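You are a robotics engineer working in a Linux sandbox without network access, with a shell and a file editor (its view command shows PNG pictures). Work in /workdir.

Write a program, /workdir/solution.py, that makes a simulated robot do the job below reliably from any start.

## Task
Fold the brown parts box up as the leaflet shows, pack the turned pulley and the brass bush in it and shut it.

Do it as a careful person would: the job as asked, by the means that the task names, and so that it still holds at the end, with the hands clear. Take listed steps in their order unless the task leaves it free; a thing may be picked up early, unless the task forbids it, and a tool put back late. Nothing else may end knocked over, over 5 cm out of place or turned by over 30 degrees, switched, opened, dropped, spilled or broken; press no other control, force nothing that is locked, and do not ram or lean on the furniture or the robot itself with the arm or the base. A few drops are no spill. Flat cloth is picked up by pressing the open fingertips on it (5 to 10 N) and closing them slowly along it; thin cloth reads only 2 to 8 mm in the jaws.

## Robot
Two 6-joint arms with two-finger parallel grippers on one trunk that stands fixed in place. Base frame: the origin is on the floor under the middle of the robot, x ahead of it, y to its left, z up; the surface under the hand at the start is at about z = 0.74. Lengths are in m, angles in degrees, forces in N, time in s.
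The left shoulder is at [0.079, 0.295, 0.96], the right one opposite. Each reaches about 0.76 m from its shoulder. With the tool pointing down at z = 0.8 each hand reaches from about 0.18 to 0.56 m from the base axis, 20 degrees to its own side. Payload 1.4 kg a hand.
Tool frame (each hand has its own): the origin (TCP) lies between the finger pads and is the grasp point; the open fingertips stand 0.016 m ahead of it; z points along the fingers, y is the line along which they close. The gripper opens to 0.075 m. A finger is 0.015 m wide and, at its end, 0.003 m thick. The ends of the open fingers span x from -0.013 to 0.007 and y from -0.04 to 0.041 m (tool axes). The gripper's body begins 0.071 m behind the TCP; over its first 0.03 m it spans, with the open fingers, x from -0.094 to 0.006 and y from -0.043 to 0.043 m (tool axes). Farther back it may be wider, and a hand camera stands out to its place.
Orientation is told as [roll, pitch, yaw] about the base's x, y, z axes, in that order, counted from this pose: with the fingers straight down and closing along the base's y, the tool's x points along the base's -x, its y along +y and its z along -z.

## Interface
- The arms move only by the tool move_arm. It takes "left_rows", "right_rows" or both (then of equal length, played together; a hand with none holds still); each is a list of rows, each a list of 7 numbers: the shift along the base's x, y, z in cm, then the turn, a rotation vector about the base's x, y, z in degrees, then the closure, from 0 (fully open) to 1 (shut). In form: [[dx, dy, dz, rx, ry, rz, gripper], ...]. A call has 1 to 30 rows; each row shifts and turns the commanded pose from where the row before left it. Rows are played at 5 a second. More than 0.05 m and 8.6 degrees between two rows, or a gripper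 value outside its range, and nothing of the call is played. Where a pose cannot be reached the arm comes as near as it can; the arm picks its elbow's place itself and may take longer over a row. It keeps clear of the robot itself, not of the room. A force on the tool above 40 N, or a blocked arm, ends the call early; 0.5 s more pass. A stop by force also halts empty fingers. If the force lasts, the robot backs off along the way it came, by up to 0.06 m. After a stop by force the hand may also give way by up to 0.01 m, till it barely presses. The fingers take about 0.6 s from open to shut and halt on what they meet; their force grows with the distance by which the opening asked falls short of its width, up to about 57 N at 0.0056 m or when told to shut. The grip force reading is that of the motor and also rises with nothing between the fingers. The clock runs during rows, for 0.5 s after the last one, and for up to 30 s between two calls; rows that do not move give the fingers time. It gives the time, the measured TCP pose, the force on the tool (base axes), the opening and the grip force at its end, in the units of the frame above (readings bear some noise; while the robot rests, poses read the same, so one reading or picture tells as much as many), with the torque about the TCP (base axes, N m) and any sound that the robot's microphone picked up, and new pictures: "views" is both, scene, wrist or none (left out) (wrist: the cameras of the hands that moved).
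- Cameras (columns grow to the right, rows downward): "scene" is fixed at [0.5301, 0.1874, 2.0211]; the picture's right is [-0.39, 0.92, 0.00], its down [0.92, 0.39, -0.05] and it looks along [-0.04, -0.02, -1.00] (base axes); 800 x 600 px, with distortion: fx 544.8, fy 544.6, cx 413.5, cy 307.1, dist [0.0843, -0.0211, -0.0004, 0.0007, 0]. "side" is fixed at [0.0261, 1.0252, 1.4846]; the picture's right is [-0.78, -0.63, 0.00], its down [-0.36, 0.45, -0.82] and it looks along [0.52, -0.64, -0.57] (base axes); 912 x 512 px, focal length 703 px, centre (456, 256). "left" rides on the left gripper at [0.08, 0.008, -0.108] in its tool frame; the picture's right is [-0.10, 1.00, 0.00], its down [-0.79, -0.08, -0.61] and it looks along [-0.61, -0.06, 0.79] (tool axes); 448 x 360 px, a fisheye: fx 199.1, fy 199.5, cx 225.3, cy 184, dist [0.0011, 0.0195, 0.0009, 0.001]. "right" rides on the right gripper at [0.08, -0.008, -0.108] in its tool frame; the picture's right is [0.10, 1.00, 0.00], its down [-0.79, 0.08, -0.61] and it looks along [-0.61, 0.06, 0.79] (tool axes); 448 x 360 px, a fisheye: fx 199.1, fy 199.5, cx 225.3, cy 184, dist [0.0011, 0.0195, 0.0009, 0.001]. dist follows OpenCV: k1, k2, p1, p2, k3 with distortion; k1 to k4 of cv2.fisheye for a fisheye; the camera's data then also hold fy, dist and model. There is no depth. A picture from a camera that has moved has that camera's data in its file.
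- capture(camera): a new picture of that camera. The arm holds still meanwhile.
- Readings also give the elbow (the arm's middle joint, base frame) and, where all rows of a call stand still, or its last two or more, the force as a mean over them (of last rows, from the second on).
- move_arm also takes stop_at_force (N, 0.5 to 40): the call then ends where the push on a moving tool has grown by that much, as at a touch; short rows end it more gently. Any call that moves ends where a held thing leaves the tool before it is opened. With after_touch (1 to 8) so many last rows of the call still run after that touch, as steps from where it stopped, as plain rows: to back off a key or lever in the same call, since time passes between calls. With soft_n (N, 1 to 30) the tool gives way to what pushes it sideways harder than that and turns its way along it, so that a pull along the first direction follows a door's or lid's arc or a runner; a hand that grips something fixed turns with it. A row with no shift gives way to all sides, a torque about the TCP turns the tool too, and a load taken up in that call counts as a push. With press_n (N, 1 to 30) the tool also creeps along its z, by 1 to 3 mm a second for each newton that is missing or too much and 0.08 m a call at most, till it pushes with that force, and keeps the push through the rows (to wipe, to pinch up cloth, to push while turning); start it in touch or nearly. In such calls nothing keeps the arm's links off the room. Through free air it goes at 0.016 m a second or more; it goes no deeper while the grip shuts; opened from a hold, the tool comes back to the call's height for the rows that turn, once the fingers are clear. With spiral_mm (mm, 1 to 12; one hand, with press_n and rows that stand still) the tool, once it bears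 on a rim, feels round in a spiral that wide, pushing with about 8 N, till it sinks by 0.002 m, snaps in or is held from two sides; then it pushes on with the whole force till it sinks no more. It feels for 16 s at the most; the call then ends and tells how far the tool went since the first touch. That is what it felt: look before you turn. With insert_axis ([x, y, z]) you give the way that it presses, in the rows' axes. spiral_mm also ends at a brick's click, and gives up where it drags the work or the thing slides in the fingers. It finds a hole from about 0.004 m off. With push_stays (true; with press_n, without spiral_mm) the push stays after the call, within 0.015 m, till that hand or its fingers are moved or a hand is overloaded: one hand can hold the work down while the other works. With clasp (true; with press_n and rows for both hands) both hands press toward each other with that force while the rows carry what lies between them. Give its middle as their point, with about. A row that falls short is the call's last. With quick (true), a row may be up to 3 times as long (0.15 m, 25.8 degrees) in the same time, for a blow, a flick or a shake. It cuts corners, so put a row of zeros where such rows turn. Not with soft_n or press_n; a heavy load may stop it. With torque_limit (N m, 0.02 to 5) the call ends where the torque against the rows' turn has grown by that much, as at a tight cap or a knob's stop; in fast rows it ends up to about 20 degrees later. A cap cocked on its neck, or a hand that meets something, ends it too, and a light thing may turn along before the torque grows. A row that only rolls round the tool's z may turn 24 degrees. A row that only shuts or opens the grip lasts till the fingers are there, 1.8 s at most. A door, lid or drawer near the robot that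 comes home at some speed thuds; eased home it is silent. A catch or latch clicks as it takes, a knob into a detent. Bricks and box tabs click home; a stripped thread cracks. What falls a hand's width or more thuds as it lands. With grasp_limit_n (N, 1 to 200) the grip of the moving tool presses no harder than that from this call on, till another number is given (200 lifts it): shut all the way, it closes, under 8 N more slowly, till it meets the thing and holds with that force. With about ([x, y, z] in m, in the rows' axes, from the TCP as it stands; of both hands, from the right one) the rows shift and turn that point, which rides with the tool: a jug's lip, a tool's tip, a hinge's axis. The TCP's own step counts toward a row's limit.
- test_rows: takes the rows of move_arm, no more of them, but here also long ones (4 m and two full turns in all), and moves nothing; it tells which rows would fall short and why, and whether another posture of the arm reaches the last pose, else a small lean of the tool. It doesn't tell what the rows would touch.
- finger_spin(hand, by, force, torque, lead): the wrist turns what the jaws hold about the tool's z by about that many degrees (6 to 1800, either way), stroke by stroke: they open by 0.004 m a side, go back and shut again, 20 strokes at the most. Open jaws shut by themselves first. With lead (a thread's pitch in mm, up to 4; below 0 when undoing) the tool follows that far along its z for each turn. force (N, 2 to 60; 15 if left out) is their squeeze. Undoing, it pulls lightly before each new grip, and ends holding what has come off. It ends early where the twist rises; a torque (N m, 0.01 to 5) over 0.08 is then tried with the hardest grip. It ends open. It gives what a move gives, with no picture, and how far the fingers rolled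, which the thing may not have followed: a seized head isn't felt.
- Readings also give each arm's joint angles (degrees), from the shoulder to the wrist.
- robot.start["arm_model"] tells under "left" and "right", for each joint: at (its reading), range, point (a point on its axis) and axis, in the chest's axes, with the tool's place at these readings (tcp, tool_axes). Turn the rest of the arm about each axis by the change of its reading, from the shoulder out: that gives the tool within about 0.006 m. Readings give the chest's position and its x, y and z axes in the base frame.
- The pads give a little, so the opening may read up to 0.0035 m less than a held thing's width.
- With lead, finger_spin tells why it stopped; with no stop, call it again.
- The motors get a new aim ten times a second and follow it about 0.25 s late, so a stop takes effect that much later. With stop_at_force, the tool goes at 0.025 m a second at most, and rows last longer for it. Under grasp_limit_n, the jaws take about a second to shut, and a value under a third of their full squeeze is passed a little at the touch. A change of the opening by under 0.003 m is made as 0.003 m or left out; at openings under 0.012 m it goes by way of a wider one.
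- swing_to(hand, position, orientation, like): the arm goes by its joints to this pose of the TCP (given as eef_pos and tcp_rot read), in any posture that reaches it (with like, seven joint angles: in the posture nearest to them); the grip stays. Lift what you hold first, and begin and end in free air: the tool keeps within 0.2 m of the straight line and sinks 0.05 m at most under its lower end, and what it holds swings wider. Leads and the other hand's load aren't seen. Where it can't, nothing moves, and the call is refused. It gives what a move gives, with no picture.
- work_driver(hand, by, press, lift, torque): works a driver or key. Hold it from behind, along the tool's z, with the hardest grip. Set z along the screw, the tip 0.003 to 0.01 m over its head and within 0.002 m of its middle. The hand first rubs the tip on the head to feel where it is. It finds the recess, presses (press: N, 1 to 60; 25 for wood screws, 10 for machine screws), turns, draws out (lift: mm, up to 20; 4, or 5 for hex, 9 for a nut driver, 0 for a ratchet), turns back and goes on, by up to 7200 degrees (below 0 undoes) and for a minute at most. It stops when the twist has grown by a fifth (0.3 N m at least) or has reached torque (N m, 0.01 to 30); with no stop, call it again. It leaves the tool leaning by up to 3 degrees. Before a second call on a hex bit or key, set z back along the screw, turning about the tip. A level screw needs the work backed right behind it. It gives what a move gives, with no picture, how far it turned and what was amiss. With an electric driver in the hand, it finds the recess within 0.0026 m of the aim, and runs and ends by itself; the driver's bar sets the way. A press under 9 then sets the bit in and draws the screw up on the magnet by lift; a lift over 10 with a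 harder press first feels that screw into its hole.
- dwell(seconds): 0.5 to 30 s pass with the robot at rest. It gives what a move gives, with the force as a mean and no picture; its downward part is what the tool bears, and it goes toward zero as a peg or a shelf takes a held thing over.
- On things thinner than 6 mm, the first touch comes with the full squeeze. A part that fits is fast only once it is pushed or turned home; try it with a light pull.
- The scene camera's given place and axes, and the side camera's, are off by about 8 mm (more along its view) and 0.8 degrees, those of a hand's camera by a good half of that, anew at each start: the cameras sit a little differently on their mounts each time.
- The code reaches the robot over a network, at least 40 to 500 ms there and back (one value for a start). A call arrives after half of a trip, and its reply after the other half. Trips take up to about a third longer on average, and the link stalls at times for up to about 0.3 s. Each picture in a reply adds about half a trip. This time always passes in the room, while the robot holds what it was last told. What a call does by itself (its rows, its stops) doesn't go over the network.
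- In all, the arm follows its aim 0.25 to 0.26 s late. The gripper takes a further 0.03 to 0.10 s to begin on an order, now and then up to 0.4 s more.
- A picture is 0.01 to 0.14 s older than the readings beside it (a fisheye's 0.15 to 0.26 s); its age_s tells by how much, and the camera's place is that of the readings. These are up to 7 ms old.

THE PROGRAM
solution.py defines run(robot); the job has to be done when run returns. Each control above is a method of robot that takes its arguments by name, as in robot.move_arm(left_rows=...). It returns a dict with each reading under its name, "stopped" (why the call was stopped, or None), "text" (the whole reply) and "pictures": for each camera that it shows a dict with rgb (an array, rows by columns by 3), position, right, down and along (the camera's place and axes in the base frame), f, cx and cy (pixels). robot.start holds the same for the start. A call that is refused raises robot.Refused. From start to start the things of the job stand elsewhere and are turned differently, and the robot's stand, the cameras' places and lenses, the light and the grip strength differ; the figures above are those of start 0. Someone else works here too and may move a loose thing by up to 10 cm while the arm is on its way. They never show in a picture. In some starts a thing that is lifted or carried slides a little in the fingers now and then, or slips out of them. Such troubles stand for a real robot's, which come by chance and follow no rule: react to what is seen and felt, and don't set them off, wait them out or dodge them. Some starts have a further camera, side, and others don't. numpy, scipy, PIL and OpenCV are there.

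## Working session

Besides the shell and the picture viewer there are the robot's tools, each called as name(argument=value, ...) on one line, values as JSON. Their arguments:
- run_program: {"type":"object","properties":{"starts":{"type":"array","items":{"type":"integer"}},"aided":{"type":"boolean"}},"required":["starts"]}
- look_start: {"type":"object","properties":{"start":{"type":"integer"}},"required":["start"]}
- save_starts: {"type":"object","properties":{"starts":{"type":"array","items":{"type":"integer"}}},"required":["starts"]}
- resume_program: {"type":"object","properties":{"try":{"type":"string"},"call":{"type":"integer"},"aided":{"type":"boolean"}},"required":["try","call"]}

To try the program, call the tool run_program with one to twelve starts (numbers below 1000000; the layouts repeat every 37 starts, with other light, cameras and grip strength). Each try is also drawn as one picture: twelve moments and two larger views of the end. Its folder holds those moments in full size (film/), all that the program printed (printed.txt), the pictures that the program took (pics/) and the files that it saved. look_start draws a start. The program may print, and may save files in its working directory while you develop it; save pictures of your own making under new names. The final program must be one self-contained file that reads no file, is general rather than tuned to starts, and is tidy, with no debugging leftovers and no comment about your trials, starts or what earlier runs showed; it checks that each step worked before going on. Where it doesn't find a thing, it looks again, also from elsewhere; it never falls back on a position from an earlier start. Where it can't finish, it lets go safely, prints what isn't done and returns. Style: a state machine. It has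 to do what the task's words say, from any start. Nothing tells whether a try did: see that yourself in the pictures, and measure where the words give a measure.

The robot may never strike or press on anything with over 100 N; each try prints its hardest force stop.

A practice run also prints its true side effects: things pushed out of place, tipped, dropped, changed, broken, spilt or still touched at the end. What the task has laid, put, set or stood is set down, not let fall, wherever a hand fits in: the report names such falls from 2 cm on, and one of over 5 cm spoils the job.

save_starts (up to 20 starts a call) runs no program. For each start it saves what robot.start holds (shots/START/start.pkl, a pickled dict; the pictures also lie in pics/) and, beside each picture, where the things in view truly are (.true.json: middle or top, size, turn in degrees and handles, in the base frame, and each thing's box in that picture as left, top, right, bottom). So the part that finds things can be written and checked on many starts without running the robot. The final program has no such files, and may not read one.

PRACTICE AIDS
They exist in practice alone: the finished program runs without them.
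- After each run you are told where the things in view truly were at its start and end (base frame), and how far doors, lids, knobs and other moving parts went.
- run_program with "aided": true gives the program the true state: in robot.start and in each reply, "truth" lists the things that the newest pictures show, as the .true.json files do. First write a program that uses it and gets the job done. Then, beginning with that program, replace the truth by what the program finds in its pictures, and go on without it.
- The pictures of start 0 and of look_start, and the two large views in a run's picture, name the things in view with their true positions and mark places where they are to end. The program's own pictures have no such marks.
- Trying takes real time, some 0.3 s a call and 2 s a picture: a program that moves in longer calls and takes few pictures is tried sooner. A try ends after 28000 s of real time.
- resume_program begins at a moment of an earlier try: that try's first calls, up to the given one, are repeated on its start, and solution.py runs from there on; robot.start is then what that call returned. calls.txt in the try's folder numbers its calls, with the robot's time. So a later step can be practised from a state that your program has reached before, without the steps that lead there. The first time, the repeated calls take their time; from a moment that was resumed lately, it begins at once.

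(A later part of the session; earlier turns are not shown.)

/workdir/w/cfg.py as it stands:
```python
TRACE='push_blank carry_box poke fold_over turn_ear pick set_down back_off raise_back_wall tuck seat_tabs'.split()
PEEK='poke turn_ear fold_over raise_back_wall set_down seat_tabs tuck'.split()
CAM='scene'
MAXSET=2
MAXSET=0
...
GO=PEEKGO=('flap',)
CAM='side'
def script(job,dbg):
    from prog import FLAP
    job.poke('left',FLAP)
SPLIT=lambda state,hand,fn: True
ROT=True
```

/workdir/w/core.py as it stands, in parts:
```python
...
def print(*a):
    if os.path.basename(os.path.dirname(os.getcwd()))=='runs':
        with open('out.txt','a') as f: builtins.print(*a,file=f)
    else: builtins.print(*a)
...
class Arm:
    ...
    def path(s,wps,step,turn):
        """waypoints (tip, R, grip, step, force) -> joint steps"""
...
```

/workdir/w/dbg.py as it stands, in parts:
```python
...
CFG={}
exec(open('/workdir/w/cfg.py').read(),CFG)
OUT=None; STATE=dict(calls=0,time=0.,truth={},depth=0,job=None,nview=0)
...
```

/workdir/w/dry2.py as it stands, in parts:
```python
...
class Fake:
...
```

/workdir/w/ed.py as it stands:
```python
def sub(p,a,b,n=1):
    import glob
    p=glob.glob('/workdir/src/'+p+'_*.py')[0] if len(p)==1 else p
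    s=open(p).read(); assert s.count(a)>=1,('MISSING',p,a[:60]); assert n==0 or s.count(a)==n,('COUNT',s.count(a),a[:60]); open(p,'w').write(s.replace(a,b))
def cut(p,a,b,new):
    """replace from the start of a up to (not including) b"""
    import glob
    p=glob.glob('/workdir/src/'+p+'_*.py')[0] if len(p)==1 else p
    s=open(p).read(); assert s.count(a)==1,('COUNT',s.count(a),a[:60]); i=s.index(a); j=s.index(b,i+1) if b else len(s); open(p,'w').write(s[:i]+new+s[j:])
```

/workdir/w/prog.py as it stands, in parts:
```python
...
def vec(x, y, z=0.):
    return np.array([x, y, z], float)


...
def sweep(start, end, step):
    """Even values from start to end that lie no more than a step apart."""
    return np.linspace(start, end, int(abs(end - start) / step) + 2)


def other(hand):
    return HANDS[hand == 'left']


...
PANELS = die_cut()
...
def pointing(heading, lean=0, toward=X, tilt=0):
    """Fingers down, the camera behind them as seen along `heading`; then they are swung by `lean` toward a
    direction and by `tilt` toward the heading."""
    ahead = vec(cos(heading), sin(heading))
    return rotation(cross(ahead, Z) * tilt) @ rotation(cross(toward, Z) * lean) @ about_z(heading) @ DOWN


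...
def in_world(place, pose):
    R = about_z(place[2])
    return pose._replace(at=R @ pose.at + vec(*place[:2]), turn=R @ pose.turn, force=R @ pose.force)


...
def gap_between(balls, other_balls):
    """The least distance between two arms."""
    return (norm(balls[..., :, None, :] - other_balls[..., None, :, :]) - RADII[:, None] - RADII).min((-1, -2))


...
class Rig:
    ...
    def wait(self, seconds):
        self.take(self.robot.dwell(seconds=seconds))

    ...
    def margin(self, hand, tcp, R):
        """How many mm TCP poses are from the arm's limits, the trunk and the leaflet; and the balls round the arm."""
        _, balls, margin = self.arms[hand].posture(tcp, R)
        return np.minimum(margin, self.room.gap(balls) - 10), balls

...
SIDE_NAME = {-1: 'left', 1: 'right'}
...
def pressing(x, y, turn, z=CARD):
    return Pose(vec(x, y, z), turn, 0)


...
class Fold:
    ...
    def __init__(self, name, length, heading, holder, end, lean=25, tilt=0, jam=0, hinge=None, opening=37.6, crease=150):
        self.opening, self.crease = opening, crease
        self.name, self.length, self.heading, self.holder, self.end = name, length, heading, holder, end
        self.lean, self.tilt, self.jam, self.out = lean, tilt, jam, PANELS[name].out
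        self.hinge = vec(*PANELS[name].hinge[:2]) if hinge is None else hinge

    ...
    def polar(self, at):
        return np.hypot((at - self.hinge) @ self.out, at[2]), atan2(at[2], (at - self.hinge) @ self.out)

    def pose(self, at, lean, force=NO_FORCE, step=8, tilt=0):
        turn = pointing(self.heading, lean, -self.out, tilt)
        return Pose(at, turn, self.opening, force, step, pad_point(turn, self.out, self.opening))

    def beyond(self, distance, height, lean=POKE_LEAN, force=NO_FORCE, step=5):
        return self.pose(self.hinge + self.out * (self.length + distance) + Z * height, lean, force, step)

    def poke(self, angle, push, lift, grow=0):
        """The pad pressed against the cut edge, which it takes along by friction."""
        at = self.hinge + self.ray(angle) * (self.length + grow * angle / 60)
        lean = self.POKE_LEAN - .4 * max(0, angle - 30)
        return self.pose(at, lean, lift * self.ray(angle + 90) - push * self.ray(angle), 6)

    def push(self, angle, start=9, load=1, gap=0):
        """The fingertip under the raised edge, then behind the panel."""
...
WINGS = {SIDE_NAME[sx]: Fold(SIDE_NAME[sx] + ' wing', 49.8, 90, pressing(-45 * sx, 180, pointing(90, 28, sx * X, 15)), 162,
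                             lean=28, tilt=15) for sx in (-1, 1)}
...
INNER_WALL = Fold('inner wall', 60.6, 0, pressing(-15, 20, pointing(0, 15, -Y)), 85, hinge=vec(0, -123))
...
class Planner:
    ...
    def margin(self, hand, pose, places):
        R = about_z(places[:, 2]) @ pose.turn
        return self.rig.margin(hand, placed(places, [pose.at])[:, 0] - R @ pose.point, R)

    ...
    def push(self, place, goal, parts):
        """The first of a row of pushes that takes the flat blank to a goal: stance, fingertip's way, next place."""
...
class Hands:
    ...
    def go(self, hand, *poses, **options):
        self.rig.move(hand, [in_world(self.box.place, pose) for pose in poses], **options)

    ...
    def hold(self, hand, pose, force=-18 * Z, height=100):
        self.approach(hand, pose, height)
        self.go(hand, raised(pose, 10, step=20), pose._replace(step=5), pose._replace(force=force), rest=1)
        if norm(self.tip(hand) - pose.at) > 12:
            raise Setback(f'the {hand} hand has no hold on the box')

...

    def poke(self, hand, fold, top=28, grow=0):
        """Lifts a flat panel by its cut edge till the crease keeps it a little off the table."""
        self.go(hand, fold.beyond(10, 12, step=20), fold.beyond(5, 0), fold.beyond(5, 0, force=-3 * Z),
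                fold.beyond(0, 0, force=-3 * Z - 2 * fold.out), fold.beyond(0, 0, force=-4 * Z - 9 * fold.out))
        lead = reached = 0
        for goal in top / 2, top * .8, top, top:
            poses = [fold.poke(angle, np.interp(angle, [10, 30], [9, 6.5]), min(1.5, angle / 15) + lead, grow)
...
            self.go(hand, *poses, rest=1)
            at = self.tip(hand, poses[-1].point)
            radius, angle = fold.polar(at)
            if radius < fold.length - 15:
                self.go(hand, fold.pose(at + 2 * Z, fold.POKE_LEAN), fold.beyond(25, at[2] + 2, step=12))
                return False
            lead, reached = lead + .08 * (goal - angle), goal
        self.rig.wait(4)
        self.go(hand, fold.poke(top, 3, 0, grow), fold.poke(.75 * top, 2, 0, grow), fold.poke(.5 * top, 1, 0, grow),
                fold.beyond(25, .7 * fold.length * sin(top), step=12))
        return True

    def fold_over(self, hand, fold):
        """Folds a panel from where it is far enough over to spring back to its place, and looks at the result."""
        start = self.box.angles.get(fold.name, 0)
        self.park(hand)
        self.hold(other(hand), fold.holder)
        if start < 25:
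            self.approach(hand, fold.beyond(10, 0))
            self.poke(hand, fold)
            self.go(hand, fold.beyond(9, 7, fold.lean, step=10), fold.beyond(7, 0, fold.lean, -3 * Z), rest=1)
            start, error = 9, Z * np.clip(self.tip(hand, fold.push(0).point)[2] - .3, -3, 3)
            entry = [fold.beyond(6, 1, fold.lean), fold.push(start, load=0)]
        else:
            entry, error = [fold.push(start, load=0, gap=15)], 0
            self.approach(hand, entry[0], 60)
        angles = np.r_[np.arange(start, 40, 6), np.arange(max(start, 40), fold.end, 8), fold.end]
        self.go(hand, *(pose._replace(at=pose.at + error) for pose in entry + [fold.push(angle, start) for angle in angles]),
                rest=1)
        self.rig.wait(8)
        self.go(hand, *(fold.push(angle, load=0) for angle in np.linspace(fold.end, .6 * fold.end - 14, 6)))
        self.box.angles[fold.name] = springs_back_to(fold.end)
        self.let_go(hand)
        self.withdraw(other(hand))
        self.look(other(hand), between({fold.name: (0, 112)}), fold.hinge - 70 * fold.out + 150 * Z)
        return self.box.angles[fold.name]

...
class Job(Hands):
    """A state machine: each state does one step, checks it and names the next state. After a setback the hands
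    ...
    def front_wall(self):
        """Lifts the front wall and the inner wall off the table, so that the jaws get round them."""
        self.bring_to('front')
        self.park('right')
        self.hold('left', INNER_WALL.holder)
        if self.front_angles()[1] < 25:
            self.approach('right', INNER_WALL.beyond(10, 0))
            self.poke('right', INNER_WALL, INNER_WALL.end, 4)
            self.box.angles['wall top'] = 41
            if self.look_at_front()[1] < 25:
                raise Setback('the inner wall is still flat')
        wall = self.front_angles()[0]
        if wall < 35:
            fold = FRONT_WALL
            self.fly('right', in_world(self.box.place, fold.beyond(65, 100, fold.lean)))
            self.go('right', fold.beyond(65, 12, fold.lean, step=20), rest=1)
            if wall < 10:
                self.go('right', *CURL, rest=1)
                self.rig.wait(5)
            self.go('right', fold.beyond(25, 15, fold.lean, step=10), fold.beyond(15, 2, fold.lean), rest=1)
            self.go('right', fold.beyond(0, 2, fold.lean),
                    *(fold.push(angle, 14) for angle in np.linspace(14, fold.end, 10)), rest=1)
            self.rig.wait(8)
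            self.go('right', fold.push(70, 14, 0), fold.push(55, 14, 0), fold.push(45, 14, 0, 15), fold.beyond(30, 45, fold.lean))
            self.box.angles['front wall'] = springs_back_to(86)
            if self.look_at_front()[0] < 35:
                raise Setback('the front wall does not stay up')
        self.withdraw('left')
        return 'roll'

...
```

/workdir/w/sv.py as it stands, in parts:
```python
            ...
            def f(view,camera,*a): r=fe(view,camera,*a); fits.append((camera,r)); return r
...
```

```bash
cd /workdir && w/oo 40 | cut -c1-150
```

```text
== runs/078_start0

443 poke left flap
444 go l [0.0 292.5 12.0] miss [-4.3 2.7 -1.1] rot [0.2 1.0 -0.1] op 38.0 /0 F [0.5 0.6 0.7] > [347.0 -68.0 -1.1] ls89 rs90 lbe87 rbe86 fw90 wt80 iw99
446 go l [0.0 287.5 0.0] miss [0.1 2.3 -0.7] rot [0.0 0.0 -0.2] op 38.0 /0 F [-0.0 0.6 1.8] > 
448 go l [0.0 287.5 0.0] miss [0.2 2.3 -0.9] rot [0.0 0.0 -0.1] op 38.0 /0 F [1.2 2.3 6.9] > 
450 go l [0.0 282.5 0.0] miss [0.2 5.5 -0.9] rot [0.5 -0.0 0.0] op 38.4 /1 F [-1.2 4.4 4.9] > 
452 go l [0.0 282.5 0.0] miss [0.8 -3.3 -0.8] rot [-0.8 0.0 0.2] op 38.4 /3 F [-3.0 8.0 4.4] > 
454 go l [0.0 282.4 3.1] miss [1.2 -3.5 -3.3] rot [-0.9 -0.0 0.2] op 38.4 /4 F [-0.6 6.5 -2.3] > 
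456 go l [0.0 282.1 6.1] miss [1.2 -3.5 -3.7] rot [-0.9 -0.1 0.2] op 38.4 /3 F [-0.4 7.2 -1.4] > fl4
458 go l [0.0 281.7 9.1] miss [1.4 -2.9 -4.7] rot [-0.9 -0.2 0.2] op 38.4 /4 F [0.4 7.3 -1.4] > fl6
460 go l [0.0 281.0 12.1] miss [1.3 -2.6 -5.4] rot [-0.9 -0.2 0.1] op 38.4 /3 F [-0.6 6.8 -3.2] > fl9
462 go l [0.0 280.4 14.5] miss [1.3 -2.1 -5.5] rot [-0.9 -0.3 0.2] op 38.4 /3 F [-1.1 7.3 -1.7] > fl12
464 go l [0.0 279.6 16.8] miss [1.5 -2.1 -5.0] rot [-0.9 -0.2 0.1] op 38.4 /4 F [0.7 6.8 -2.3] > fl15
466 go l [0.0 278.7 19.1] miss [2.3 -30.5 3.7] rot [-6.9 -0.4 -0.4] op 38.0 /0 F [0.4 0.4 -1.5] > fl0
468 go l [2.3 248.3 24.8] miss [0.6 1.6 -1.0] rot [-0.3 -0.2 -0.1] op 38.0 /0 F [-1.5 1.0 -0.2] > 
470 go l [0.0 307.5 24.8] miss [-2.1 -0.6 -2.2] rot [0.1 -0.1 0.4] op 38.0 /0 F [2.2 -0.6 -0.5] >  > poke 
472 END setbacks {'clear': 1} real 24 s cpu 5 s

11:36
```

```bash
cd /workdir && cat > /tmp/e1.py <<'EOF'
import sys; sys.path.insert(0,'/workdir/w')
from ed import *
cut('h',"    def poke(self, hand","    def fold_over",'''    def poke(self, hand, fold, top=28, push=14, grow=0):
        """Lifts a flat panel by its cut edge till the crease keeps it a little off the table."""
        self.go(other(hand), fold.holder._replace(force=4 * fold.out - 26 * Z))
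        self.go(hand, fold.beyond(10, 12, step=20), fold.beyond(5, 0), fold.beyond(5, 0, force=-3 * Z),
                fold.beyond(0, 0, force=-3 * Z - 2 * fold.out), fold.beyond(0, 0, force=-4 * Z - push * fold.out))
        lead = reached = 0
        for goal in top / 2, top * .8, top, top:
            poses = [fold.poke(angle, np.interp(angle, [25, 45], [push, 7]), min(1.5, angle / 15) + lead, grow)
                     for angle in sweep(reached, goal, 4)[1:]]
            self.go(hand, *poses, rest=1)
            at = self.tip(hand, poses[-1].point)
            radius, angle = fold.polar(at)
            if radius < fold.length - 15:
                self.go(hand, fold.pose(at + 2 * Z, fold.POKE_LEAN), fold.beyond(25, at[2] + 2, step=12))
                return False
            if angle > top - 2:
                break
            lead, reached = lead + .08 * (goal - angle), goal
        self.rig.wait(4)
        self.go(hand, fold.poke(top, 3, 0, grow), fold.poke(.75 * top, 2, 0, grow), fold.poke(.5 * top, 1, 0, grow),
                fold.beyond(25, .7 * fold.length * sin(top), step=12))
        return True

''')
sub('j',"self.poke('right', INNER_WALL, INNER_WALL.end, 4)","self.poke('right', INNER_WALL, INNER_WALL.end, 11, 4)")
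EOF
python3 /tmp/e1.py && ./build && sed -i '/^SPLIT/d' w/cfg.py
```

```text
(no output)
```

resume_program(try="077_start0", call=443, aided=true)

```text
start 0: the program ran to its end; ended at 1018 s after 16 calls; force stops 0; side effects: pk box lid is still touched; picture: runs/079_start0/film.png
truly, at the start (base frame, m): brown parts box middle [0.43, 0.181, 0.741], turned -91.0 degrees; turned pulley middle [0.38, -0.016, 0.748], turned 135.0 degrees; brown parts box inside top [0.432, 0.181, 0.743], turned -91.0 degrees; brass bush middle [0.573, -0.073, 0.749], turned -154.0 degrees; brown parts box front wall middle [0.34, 0.182, 0.741], turned to -0.0 degrees (shut 90.0, open 0.0); brown parts box wall top middle [0.307, 0.182, 0.741], turned to -0.0 degrees (shut 90.0, open 0.0); brown parts box inner wall middle [0.275, 0.183, 0.741], turned to -0.0 degrees (shut 90.0, open 0.0); brown parts box left front ear middle [0.344, 0.302, 0.741], turned to -0.0 degrees (shut 90.0, open 0.0); brown parts box left side middle [0.432, 0.301, 0.741], turned to -0.0 degrees (shut 90.0, open 0.0); brown parts box right front ear middle [0.341, 0.061, 0.741], turned to -0.0 degrees (shut 90.0, open 0.0); brown parts box right side middle [0.429, 0.06, 0.741], turned to -0.0 degrees (shut 90.0, open 0.0); brown parts box back wall middle [0.521, 0.179, 0.741], turned to -0.0 degrees (shut 90.0, open 0.0); brown parts box left back ear middle [0.52, 0.3, 0.741], turned to 0.0 degrees (shut 90.0, open 0.0); brown parts box right back ear middle [0.516, 0.059, 0.741], turned to 0.0 degrees (shut 90.0, open 0.0); brown parts box lid middle [0.607, 0.178, 0.741], turned to -0.0 degrees (shut 90.0, open 0.0); brown parts box left lid wing middle [0.611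, 0.286, 0.741], turned to 0.0 degrees (shut 90.0, open 0.0)
truly, at the end (base frame, m): brown parts box middle [0.347, -0.068, 0.742], turned -1.0 degrees; turned pulley middle [0.38, -0.372, 0.748], turned 38.0 degrees; brown parts box inside top [0.347, -0.066, 0.743], turned -1.0 degrees; brass bush middle [0.574, -0.347, 0.749], turned 177.0 degrees; brown parts box lid middle [0.35, 0.108, 0.741], turned to 0.1 degrees (shut 90.0, open 0.0); brown parts box lid flap middle [0.352, 0.189, 0.745], turned to 9.4 degrees (shut 90.0, open 0.0); brown parts box back wall middle [0.349, 0.023, 0.741], turned to -0.1 degrees (shut 90.0, open 0.0); brown parts box right lid wing middle [0.433, 0.11, 0.762], turned to 100.9 degrees (shut 90.0, open 0.0); brown parts box left lid wing middle [0.264, 0.113, 0.762], turned to 92.2 degrees (shut 90.0, open 0.0); brown parts box right back ear middle [0.41, -0.009, 0.77], turned to 85.7 degrees (shut 90.0, open 0.0); brown parts box left back ear middle [0.285, -0.007, 0.771], turned to 87.3 degrees (shut 90.0, open 0.0); brown parts box left side middle [0.255, -0.066, 0.771], turned to 88.7 degrees (shut 90.0, open 0.0); brown parts box right side middle [0.438, -0.07, 0.771], turned to 90.4 degrees (shut 90.0, open 0.0); brown parts box inner wall middle [0.346, -0.123, 0.772], turned to 99.4 degrees (shut 90.0, open 0.0); brown parts box front wall middle [0.346, -0.13, 0.771], turned to 89.6 degrees (shut 90.0, open 0.0); brown parts box wall top middle [0.346, -0.126, 0.8], turned to 79.8 degrees (shut 90.0, open 0.0)
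truly, parts that move: brown parts box front wall turns from 90 (shut) to 0 (open) degrees: -0 at the start, -0 to 89.6 on the way, 89.6 at the end; brown parts box wall top turns from 90 (shut) to 0 (open) degrees: -0 at the start, -0 to 79.8 on the way, 79.8 at the end; brown parts box inner wall turns from 90 (shut) to 0 (open) degrees: -0 at the start, -0 to 99.4 on the way, 99.4 at the end; brown parts box left front ear turns from 90 (shut) to 0 (open) degrees: -0 at the start, -0 to -0 on the way, -0 at the end; brown parts box left side turns from 90 (shut) to 0 (open) degrees: -0 at the start, -0 to 88.7 on the way, 88.7 at the end; brown parts box right front ear turns from 90 (shut) to 0 (open) degrees: -0 at the start, -0 to -0 on the way, -0 at the end; brown parts box right side turns from 90 (shut) to 0 (open) degrees: -0 at the start, -0 to 90.4 on the way, 90.4 at the end; brown parts box back wall turns from 90 (shut) to 0 (open) degrees: -0 at the start, -0.1 to -0 on the way, -0.1 at the end
```

```bash
cd /workdir && w/oo 40 | cut -c1-150
```

```text
== runs/079_start0

443 poke left flap
444 go r [0.0 152.0 3.0] miss [0.1 -2.6 -3.7] rot [-1.2 0.1 -0.5] op 0.0 /43 F [-2.7 -5.5 27.0] > [347.0 -68.0 -1.1] ls89 rs90 lbe87 rbe86 fw90 wt80 i
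446 go l [0.0 282.5 0.0] miss [0.6 -5.0 -0.5] rot [-1.4 -0.1 0.3] op 39.2 /5 F [-2.4 12.5 5.2] > 
448 go l [0.0 281.0 12.1] miss [0.5 -4.1 -5.1] rot [-1.5 -0.2 0.2] op 39.2 /6 F [-0.9 13.4 -0.5] > fl9
450 go l [0.0 278.7 19.1] miss [0.4 -2.9 -7.4] rot [-1.5 -0.2 0.0] op 39.2 /6 F [-0.9 12.3 -1.9] > fl14
452 go l [0.0 276.6 23.5] miss [0.4 -3.2 -4.2] rot [-1.4 0.1 -0.1] op 39.2 /6 F [-0.6 12.7 0.7] > fl24
454 go l [0.0 276.6 23.5] miss [0.4 -3.2 -4.1] rot [-1.4 0.1 -0.1] op 39.2 /6 F [-0.2 12.2 0.1] > 
457 go l [0.0 307.5 16.4] miss [-2.5 -3.8 0.2] rot [-1.0 0.3 0.3] op 38.0 /0 F [1.3 -0.8 -0.7] > fl9 > poke 
459 END setbacks {'clear': 1} real 19 s cpu 5 s

11:38
```

```bash
cd /workdir
cat > /tmp/e1.py <<'EOF'
import sys; sys.path.insert(0,'/workdir/w')
from ed import *
sub('h',"        self.go(other(hand), fold.holder._replace(force=4 * fold.out - 26 * Z))\n","")
sub('h',"fold.beyond(10, 12, step=20), fold.beyond(5, 0), fold.beyond(5, 0, force=-3 * Z),","fold.beyond(11, 12, step=20), fold.beyond(7, 0), fold.beyond(7, 0, force=-3 * Z),")
sub('h',"self.hold(other(hand), fold.holder)","self.hold(other(hand), fold.holder, fold.holding)")
sub('h',"            self.poke(hand, fold)\n","            any(self.poke(hand, fold, 28, push) for push in (14, 16, 18))\n")
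sub('h',"top=28, push=14, grow=0","top, push, grow=0")
sub('j',"self.hold('left', INNER_WALL.holder)","self.hold('left', INNER_WALL.holder, INNER_WALL.holding)")
sub('f',"        self.hinge = vec(*PANELS[name].hinge[:2]) if","        self.holding = 3 * self.out - 25 * Z\n        self.hinge = vec(*PANELS[name].hinge[:2]) if")
EOF
python3 /tmp/e1.py && ./build && cat > /tmp/t.py <<'EOF'
import sys; sys.path.insert(0,'/workdir/w')
from dry2 import *
r=Fake(9); job=Job(r)
for place in vec(285,0,-90),vec(285,-20,-100):
 for x,y,lean,tilt in (45,180,28,15),(25,180,28,15),(25,180,24,15),(28,180,22,15),(20,180,28,15):
  out=[]
  for sx in -1,1:
    hand=SIDE_NAME[sx]; f=WINGS[hand]; h=in_world(place,pressing(-x*sx,y,pointing(90,lean,sx*X,tilt)))
    m,b=job.rig.margin(other(hand),h.at-h.turn@h.point,h.turn)
    g=[gap_between(b,job.rig.margin(hand,p.at-p.turn@p.point,p.turn)[1]) for p in (in_world(place,q) for q in (f.beyond(0,0),f.push(90),f.push(130),f.push(162)))]
    out.append((round(m),np.rint(g).tolist()))
  print(x,lean,out)
EOF
python3 /tmp/t.py
```

```text
45 28 [(129, [91.0, 87.0, 62.0, 43.0]), (129, [91.0, 87.0, 62.0, 43.0])]
25 28 [(122, [73.0, 70.0, 47.0, 27.0]), (122, [73.0, 70.0, 47.0, 27.0])]
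25 24 [(116, [66.0, 65.0, 43.0, 23.0]), (116, [66.0, 65.0, 43.0, 23.0])]
28 22 [(114, [65.0, 65.0, 43.0, 23.0]), (114, [65.0, 65.0, 43.0, 23.0])]
20 28 [(120, [68.0, 66.0, 43.0, 23.0]), (120, [68.0, 66.0, 43.0, 23.0])]
45 28 [(148, [91.0, 87.0, 62.0, 43.0]), (86, [91.0, 87.0, 62.0, 43.0])]
25 28 [(151, [73.0, 70.0, 47.0, 27.0]), (81, [73.0, 70.0, 47.0, 27.0])]
25 24 [(151, [66.0, 65.0, 43.0, 23.0]), (76, [66.0, 65.0, 43.0, 23.0])]
28 22 [(151, [65.0, 65.0, 43.0, 23.0]), (75, [65.0, 65.0, 43.0, 23.0])]
20 28 [(152, [68.0, 66.0, 43.0, 23.0]), (79, [68.0, 66.0, 43.0, 23.0])]
```

```bash
cd /workdir && cat w/cfg.py && cat build && wc -l src/*.py
```

```text
TRACE='push_blank carry_box poke fold_over turn_ear pick set_down back_off raise_back_wall tuck seat_tabs'.split()
PEEK='poke turn_ear fold_over raise_back_wall set_down seat_tabs tuck'.split()
CAM='scene'
MAXSET=2
MAXSET=0
RESUME='/workdir/runs/077_start0/s_443.pkl'
GO=PEEKGO=('flap',)
CAM='side'
def script(job,dbg):
    from prog import FLAP
    job.poke('left',FLAP)
ROT=True
#!/bin/bash
# ./build        -> dev stub (w/dbg.py + w/cfg.py drive w/prog.py);  ./build final -> clean file
cd /workdir; cat src/[a-y]_*.py > w/prog.py
if [ "$1" = final ]; then cp w/prog.py solution.py; else printf "import sys\nsys.path.insert(0, '/workdir/w')\ndef run(robot):\n    import dbg\n    dbg.run(robot)\n" > solution.py; fi
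  210 src/a_base.py
  209 src/b_arm.py
  201 src/c_view.py
  174 src/d_track.py
  159 src/e_rig.py
  168 src/f_poses.py
  174 src/g_plan.py
  302 src/h_hands.py
  350 src/j_job.py
 1947 total
```

```bash
cd /workdir && cat src/f_poses.py
```

```text
# ---------------------------------------------------------------- poses at the box, in the box frame

SIDE_NAME = {-1: 'left', 1: 'right'}
END_NAME = {-1: 'front', 1: 'back'}
WALL_UP, WALL_TOP, WALL_MIDDLE = 88, 61, -57.5


def pressing(x, y, turn, z=CARD):
    return Pose(vec(x, y, z), turn, 0)


def jaws(front, lean, opening, force=NO_FORCE, step=8):
    """Jaws that open along Y and point toward +Y by `lean`, with the front finger's tip at a point."""
    return Pose(front + vec(0, cos(lean), sin(lean)) * opening / 2, pointing(0, lean, Y), opening, force, step)


def pinch(name, point, along, angles, flip, opening=0, step=15):
    """The pads on both faces of a panel, at a point and pointing in a direction given on the flat blank."""
    R, shift = panel_frame(name, angles)
    y, z = flip * R[:, 2], R @ along
    return Pose(R @ vec(*point, CARD / 2) + shift, np.column_stack([cross(y, z), y, z]), opening, step=step)


def ear_pinch(sx, sy, angle, flip, opening=0, lift=0, side=WALL_UP):
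    name = f'{SIDE_NAME[sx]} {END_NAME[sy]} ear'
    return pinch(name, (sx * (127 + lift), sy * 96.3), -sx * X, {name: angle, PANELS[name].parent: side}, flip, opening)


def ear_holder(sx, sy):
    return pressing(-55 * sx, 12 - 124 * sy, pointing(90 - 90 * sx, tilt=20))


def wall_pinch(sx, flip, opening=0, lift=0):
    name = SIDE_NAME[sx] + ' side'
    return pinch(name, (sx * (128 + lift), 0), -sx * X, {name: 90}, flip, opening)


def flap_pinch(back_wall, flap, opening, out=0):
    angles = {'back wall': back_wall, 'flap': min(flap, 120 - back_wall)}
    along = vec(sin(15), -cos(15))
    return pinch('flap', (vec(0, 263) - out * along)[:2], along, angles, -1, opening, 12)


def lid_push(back_wall, lid, force=0., gap=0):
    """Shut fingers behind the lid, near its far end."""
    angles, turn = {'back wall': back_wall, 'lid': lid}, pointing(0, 38, -Y)
    _, along, across = panel_frame('lid', angles)[0].T
    inward = -turn[:, 2] if back_wall + lid < 52 else along
    at = folded('lid', vec(0, 232.5), angles) - 21 * inward - (2 + gap) * across
    drag = along * np.interp(back_wall, [30, 70], [2, 0]) * (force > 0)
    return Pose(np.maximum(at, (-np.inf, -np.inf, 2)), turn, 0, across * force - drag, 14)


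class Fold:
    """Poses of one fingertip that raises a panel lying on the table about its hinge."""

    POKE_LEAN = 9

    def __init__(self, name, length, heading, holder, end, lean=25, tilt=0, jam=0, hinge=None, opening=37.6, crease=150):
        self.opening, self.crease = opening, crease
        self.name, self.length, self.heading, self.holder, self.end = name, length, heading, holder, end
        self.lean, self.tilt, self.jam, self.out = lean, tilt, jam, PANELS[name].out
        self.holding = 3 * self.out - 25 * Z
        self.hinge = vec(*PANELS[name].hinge[:2]) if hinge is None else hinge

    def ray(self, angle):
        return self.out * cos(angle) + Z * sin(angle)

    def polar(self, at):
        return np.hypot((at - self.hinge) @ self.out, at[2]), atan2(at[2], (at - self.hinge) @ self.out)

    def pose(self, at, lean, force=NO_FORCE, step=8, tilt=0):
        turn = pointing(self.heading, lean, -self.out, tilt)
        return Pose(at, turn, self.opening, force, step, pad_point(turn, self.out, self.opening))

    def beyond(self, distance, height, lean=POKE_LEAN, force=NO_FORCE, step=5):
        return self.pose(self.hinge + self.out * (self.length + distance) + Z * height, lean, force, step)

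    def poke(self, angle, push, lift, grow=0):
        """The pad pressed against the cut edge, which it takes along by friction."""
        at = self.hinge + self.ray(angle) * (self.length + grow * angle / 60)
        lean = self.POKE_LEAN - .4 * max(0, angle - 30)
        return self.pose(at, lean, lift * self.ray(angle + 90) - push * self.ray(angle), 6)

    def push(self, angle, start=9, load=1, gap=0):
        """The fingertip under the raised edge, then behind the panel."""
        along, across = self.ray(angle), self.ray(angle + 90)
        under = max(0, self.length * sin(min(start, 14)) - 1) / cos(self.lean)
        depth = np.interp(angle, [40, 80], [under, max(under, 12)])
        clear = CARD / 2 + gap + 3 * max(0, sin(angle - 90 + self.lean))
        at = self.hinge + Z * CARD / 2 + along * self.length - across * clear - depth * self.ray(max(angle, 90 - self.lean))
        bending = self.crease * np.radians(.4 * angle + 8) / (self.length - depth) * np.clip((angle - start) / 15, 0, 1)
        force = across * (bending + self.jam * max(0, angle - 131)) - along * np.interp(angle, [40, 70, 100], [5, 2, 0])
        return self.pose(at, self.lean, load * force, 8, self.tilt * np.interp(angle, [40, 100], [0, 1]))

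    def key_poses(self):
        return [self.beyond(12, 0), self.beyond(8, 0, self.lean), self.push(90), self.push(self.end)]


SIDES = {SIDE_NAME[sx]: Fold(SIDE_NAME[sx] + ' side', 58.2, 90, pressing(-52 * sx, 0, pointing(90, 12, sx * X)), 150,
                             jam=.5) for sx in (-1, 1)}
WINGS = {SIDE_NAME[sx]: Fold(SIDE_NAME[sx] + ' wing', 49.8, 90, pressing(-45 * sx, 180, pointing(90, 28, sx * X, 15)), 162,
                             lean=28, tilt=15) for sx in (-1, 1)}
FLAP = Fold('flap', 50, 0, pressing(0, 152, pointing(0, 25, Y)), 103)
INNER_WALL = Fold('inner wall', 60.6, 0, pressing(-15, 20, pointing(0, 15, -Y)), 85, hinge=vec(0, -123))
FRONT_WALL = Fold('front wall', 60, 0, INNER_WALL.holder, 86, lean=38, opening=0, crease=300)
ROLL_HOLDER = pressing(-25, 100, pointing(0, 15, -Y))
TOP_HOLDER = pressing(0, WALL_MIDDLE, pointing(0, 38, Y), WALL_TOP)
BACKSTOP = pressing(0, 62, pointing(0, 20, -Y), 0)


# Shut fingers under the inner wall that lift the front wall off the table with it.
CURL = [FRONT_WALL.pose(vec(0, y, z), FRONT_WALL.lean, vec(0, 3, 1) * load)
        for y, z, load in ((-132, 10, 0), (-127, 23, .5), (-122, 35, 1), (-116, 44, 1))]


def roll(front_wall, bend, lean, opening=None, load=1):
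    """Jaws astride the front wall: the rear finger rolls the inner wall over, the front one backs the wall."""
    angles = {'front wall': front_wall, 'wall top': bend / 2, 'inner wall': bend / 2}
    rear = folded('inner wall', vec(10, -161.4), angles)
    opening = opening or min(70, (rear[1] + 64.5) / cos(lean))
    force = panel_frame('inner wall', angles)[0][:, 2] * min(4, bend / 15 + 1) * load
    return jaws(rear - vec(0, cos(lean), sin(lean)) * opening, lean, opening, force, 6)


ROLL = [roll(*row) for row in (
    (50, 35, 30, 55), (60, 48, 30, 55), (68, 62, 30, 55), (74, 76, 30, 55), (80, 88, 30, 55),
    (85, 100, 30), (88, 112, 28), (90, 125, 24), (90, 140, 20), (90, 152, 14), (90, 162, 9), (90, 170, 5))]


def astride(height, opening, lean=0, force=NO_FORCE):
    """Jaws round the rolled front wall, the front finger against its outside."""
    return Pose(vec(10, -63.5 + max(opening, 11) / 2, height), pointing(0, lean, Y), opening, force, 4)


class Tuck:
    """Open jaws astride the flap's crease: the front tip bends the flap in, the rear one brings the lid down."""

    FLAP_ARM, LID_ARM, LID_LENGTH, LID_TORQUE = 30, 78, 113, 70

    def __init__(self, lid, flap):
        angles, give = {'back wall': 89, 'lid': lid, 'flap': flap}, vec(0, 2)
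        self.front = folded('flap', vec(0, 232.5 + self.FLAP_ARM), angles) + give
        self.rear = folded('lid', vec(0, 119.6 + self.LID_ARM), angles) + give
        _, self.along_flap, across_flap = panel_frame('flap', angles)[0].T
        self.across_lid, self.flap = panel_frame('lid', angles)[0][:, 2], flap
        push = np.interp(flap, [55, 70, 95, 120], [0, 55, 95, 105]) / self.FLAP_ARM
        self.on_flap = across_flap * push
        self.lacking = self.LID_TORQUE - push * (self.FLAP_ARM + self.LID_LENGTH * cos(flap))
        self.across_flap = across_flap

    def front_only(self, lean, opening, gap=0):
        force = self.on_flap + self.along_flap * self.lacking / (self.LID_LENGTH * sin(self.flap))
        return jaws(self.front - gap * self.across_flap, lean, opening, force * (gap == 0))

    def both(self):
        line = self.rear - self.front
        force = self.on_flap + self.across_lid * self.lacking / self.LID_ARM
        return jaws(self.front, atan2(line[2], line[1]), norm(line), force)

    def rear_only(self, lean, opening, force):
        return jaws(self.rear - vec(0, cos(lean), sin(lean)) * opening, lean, opening, force)


def part_slot(part, tilt):
    return Pose(part.slot + Z * (CARD + part.grip), pointing(0, tilt=tilt))
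```

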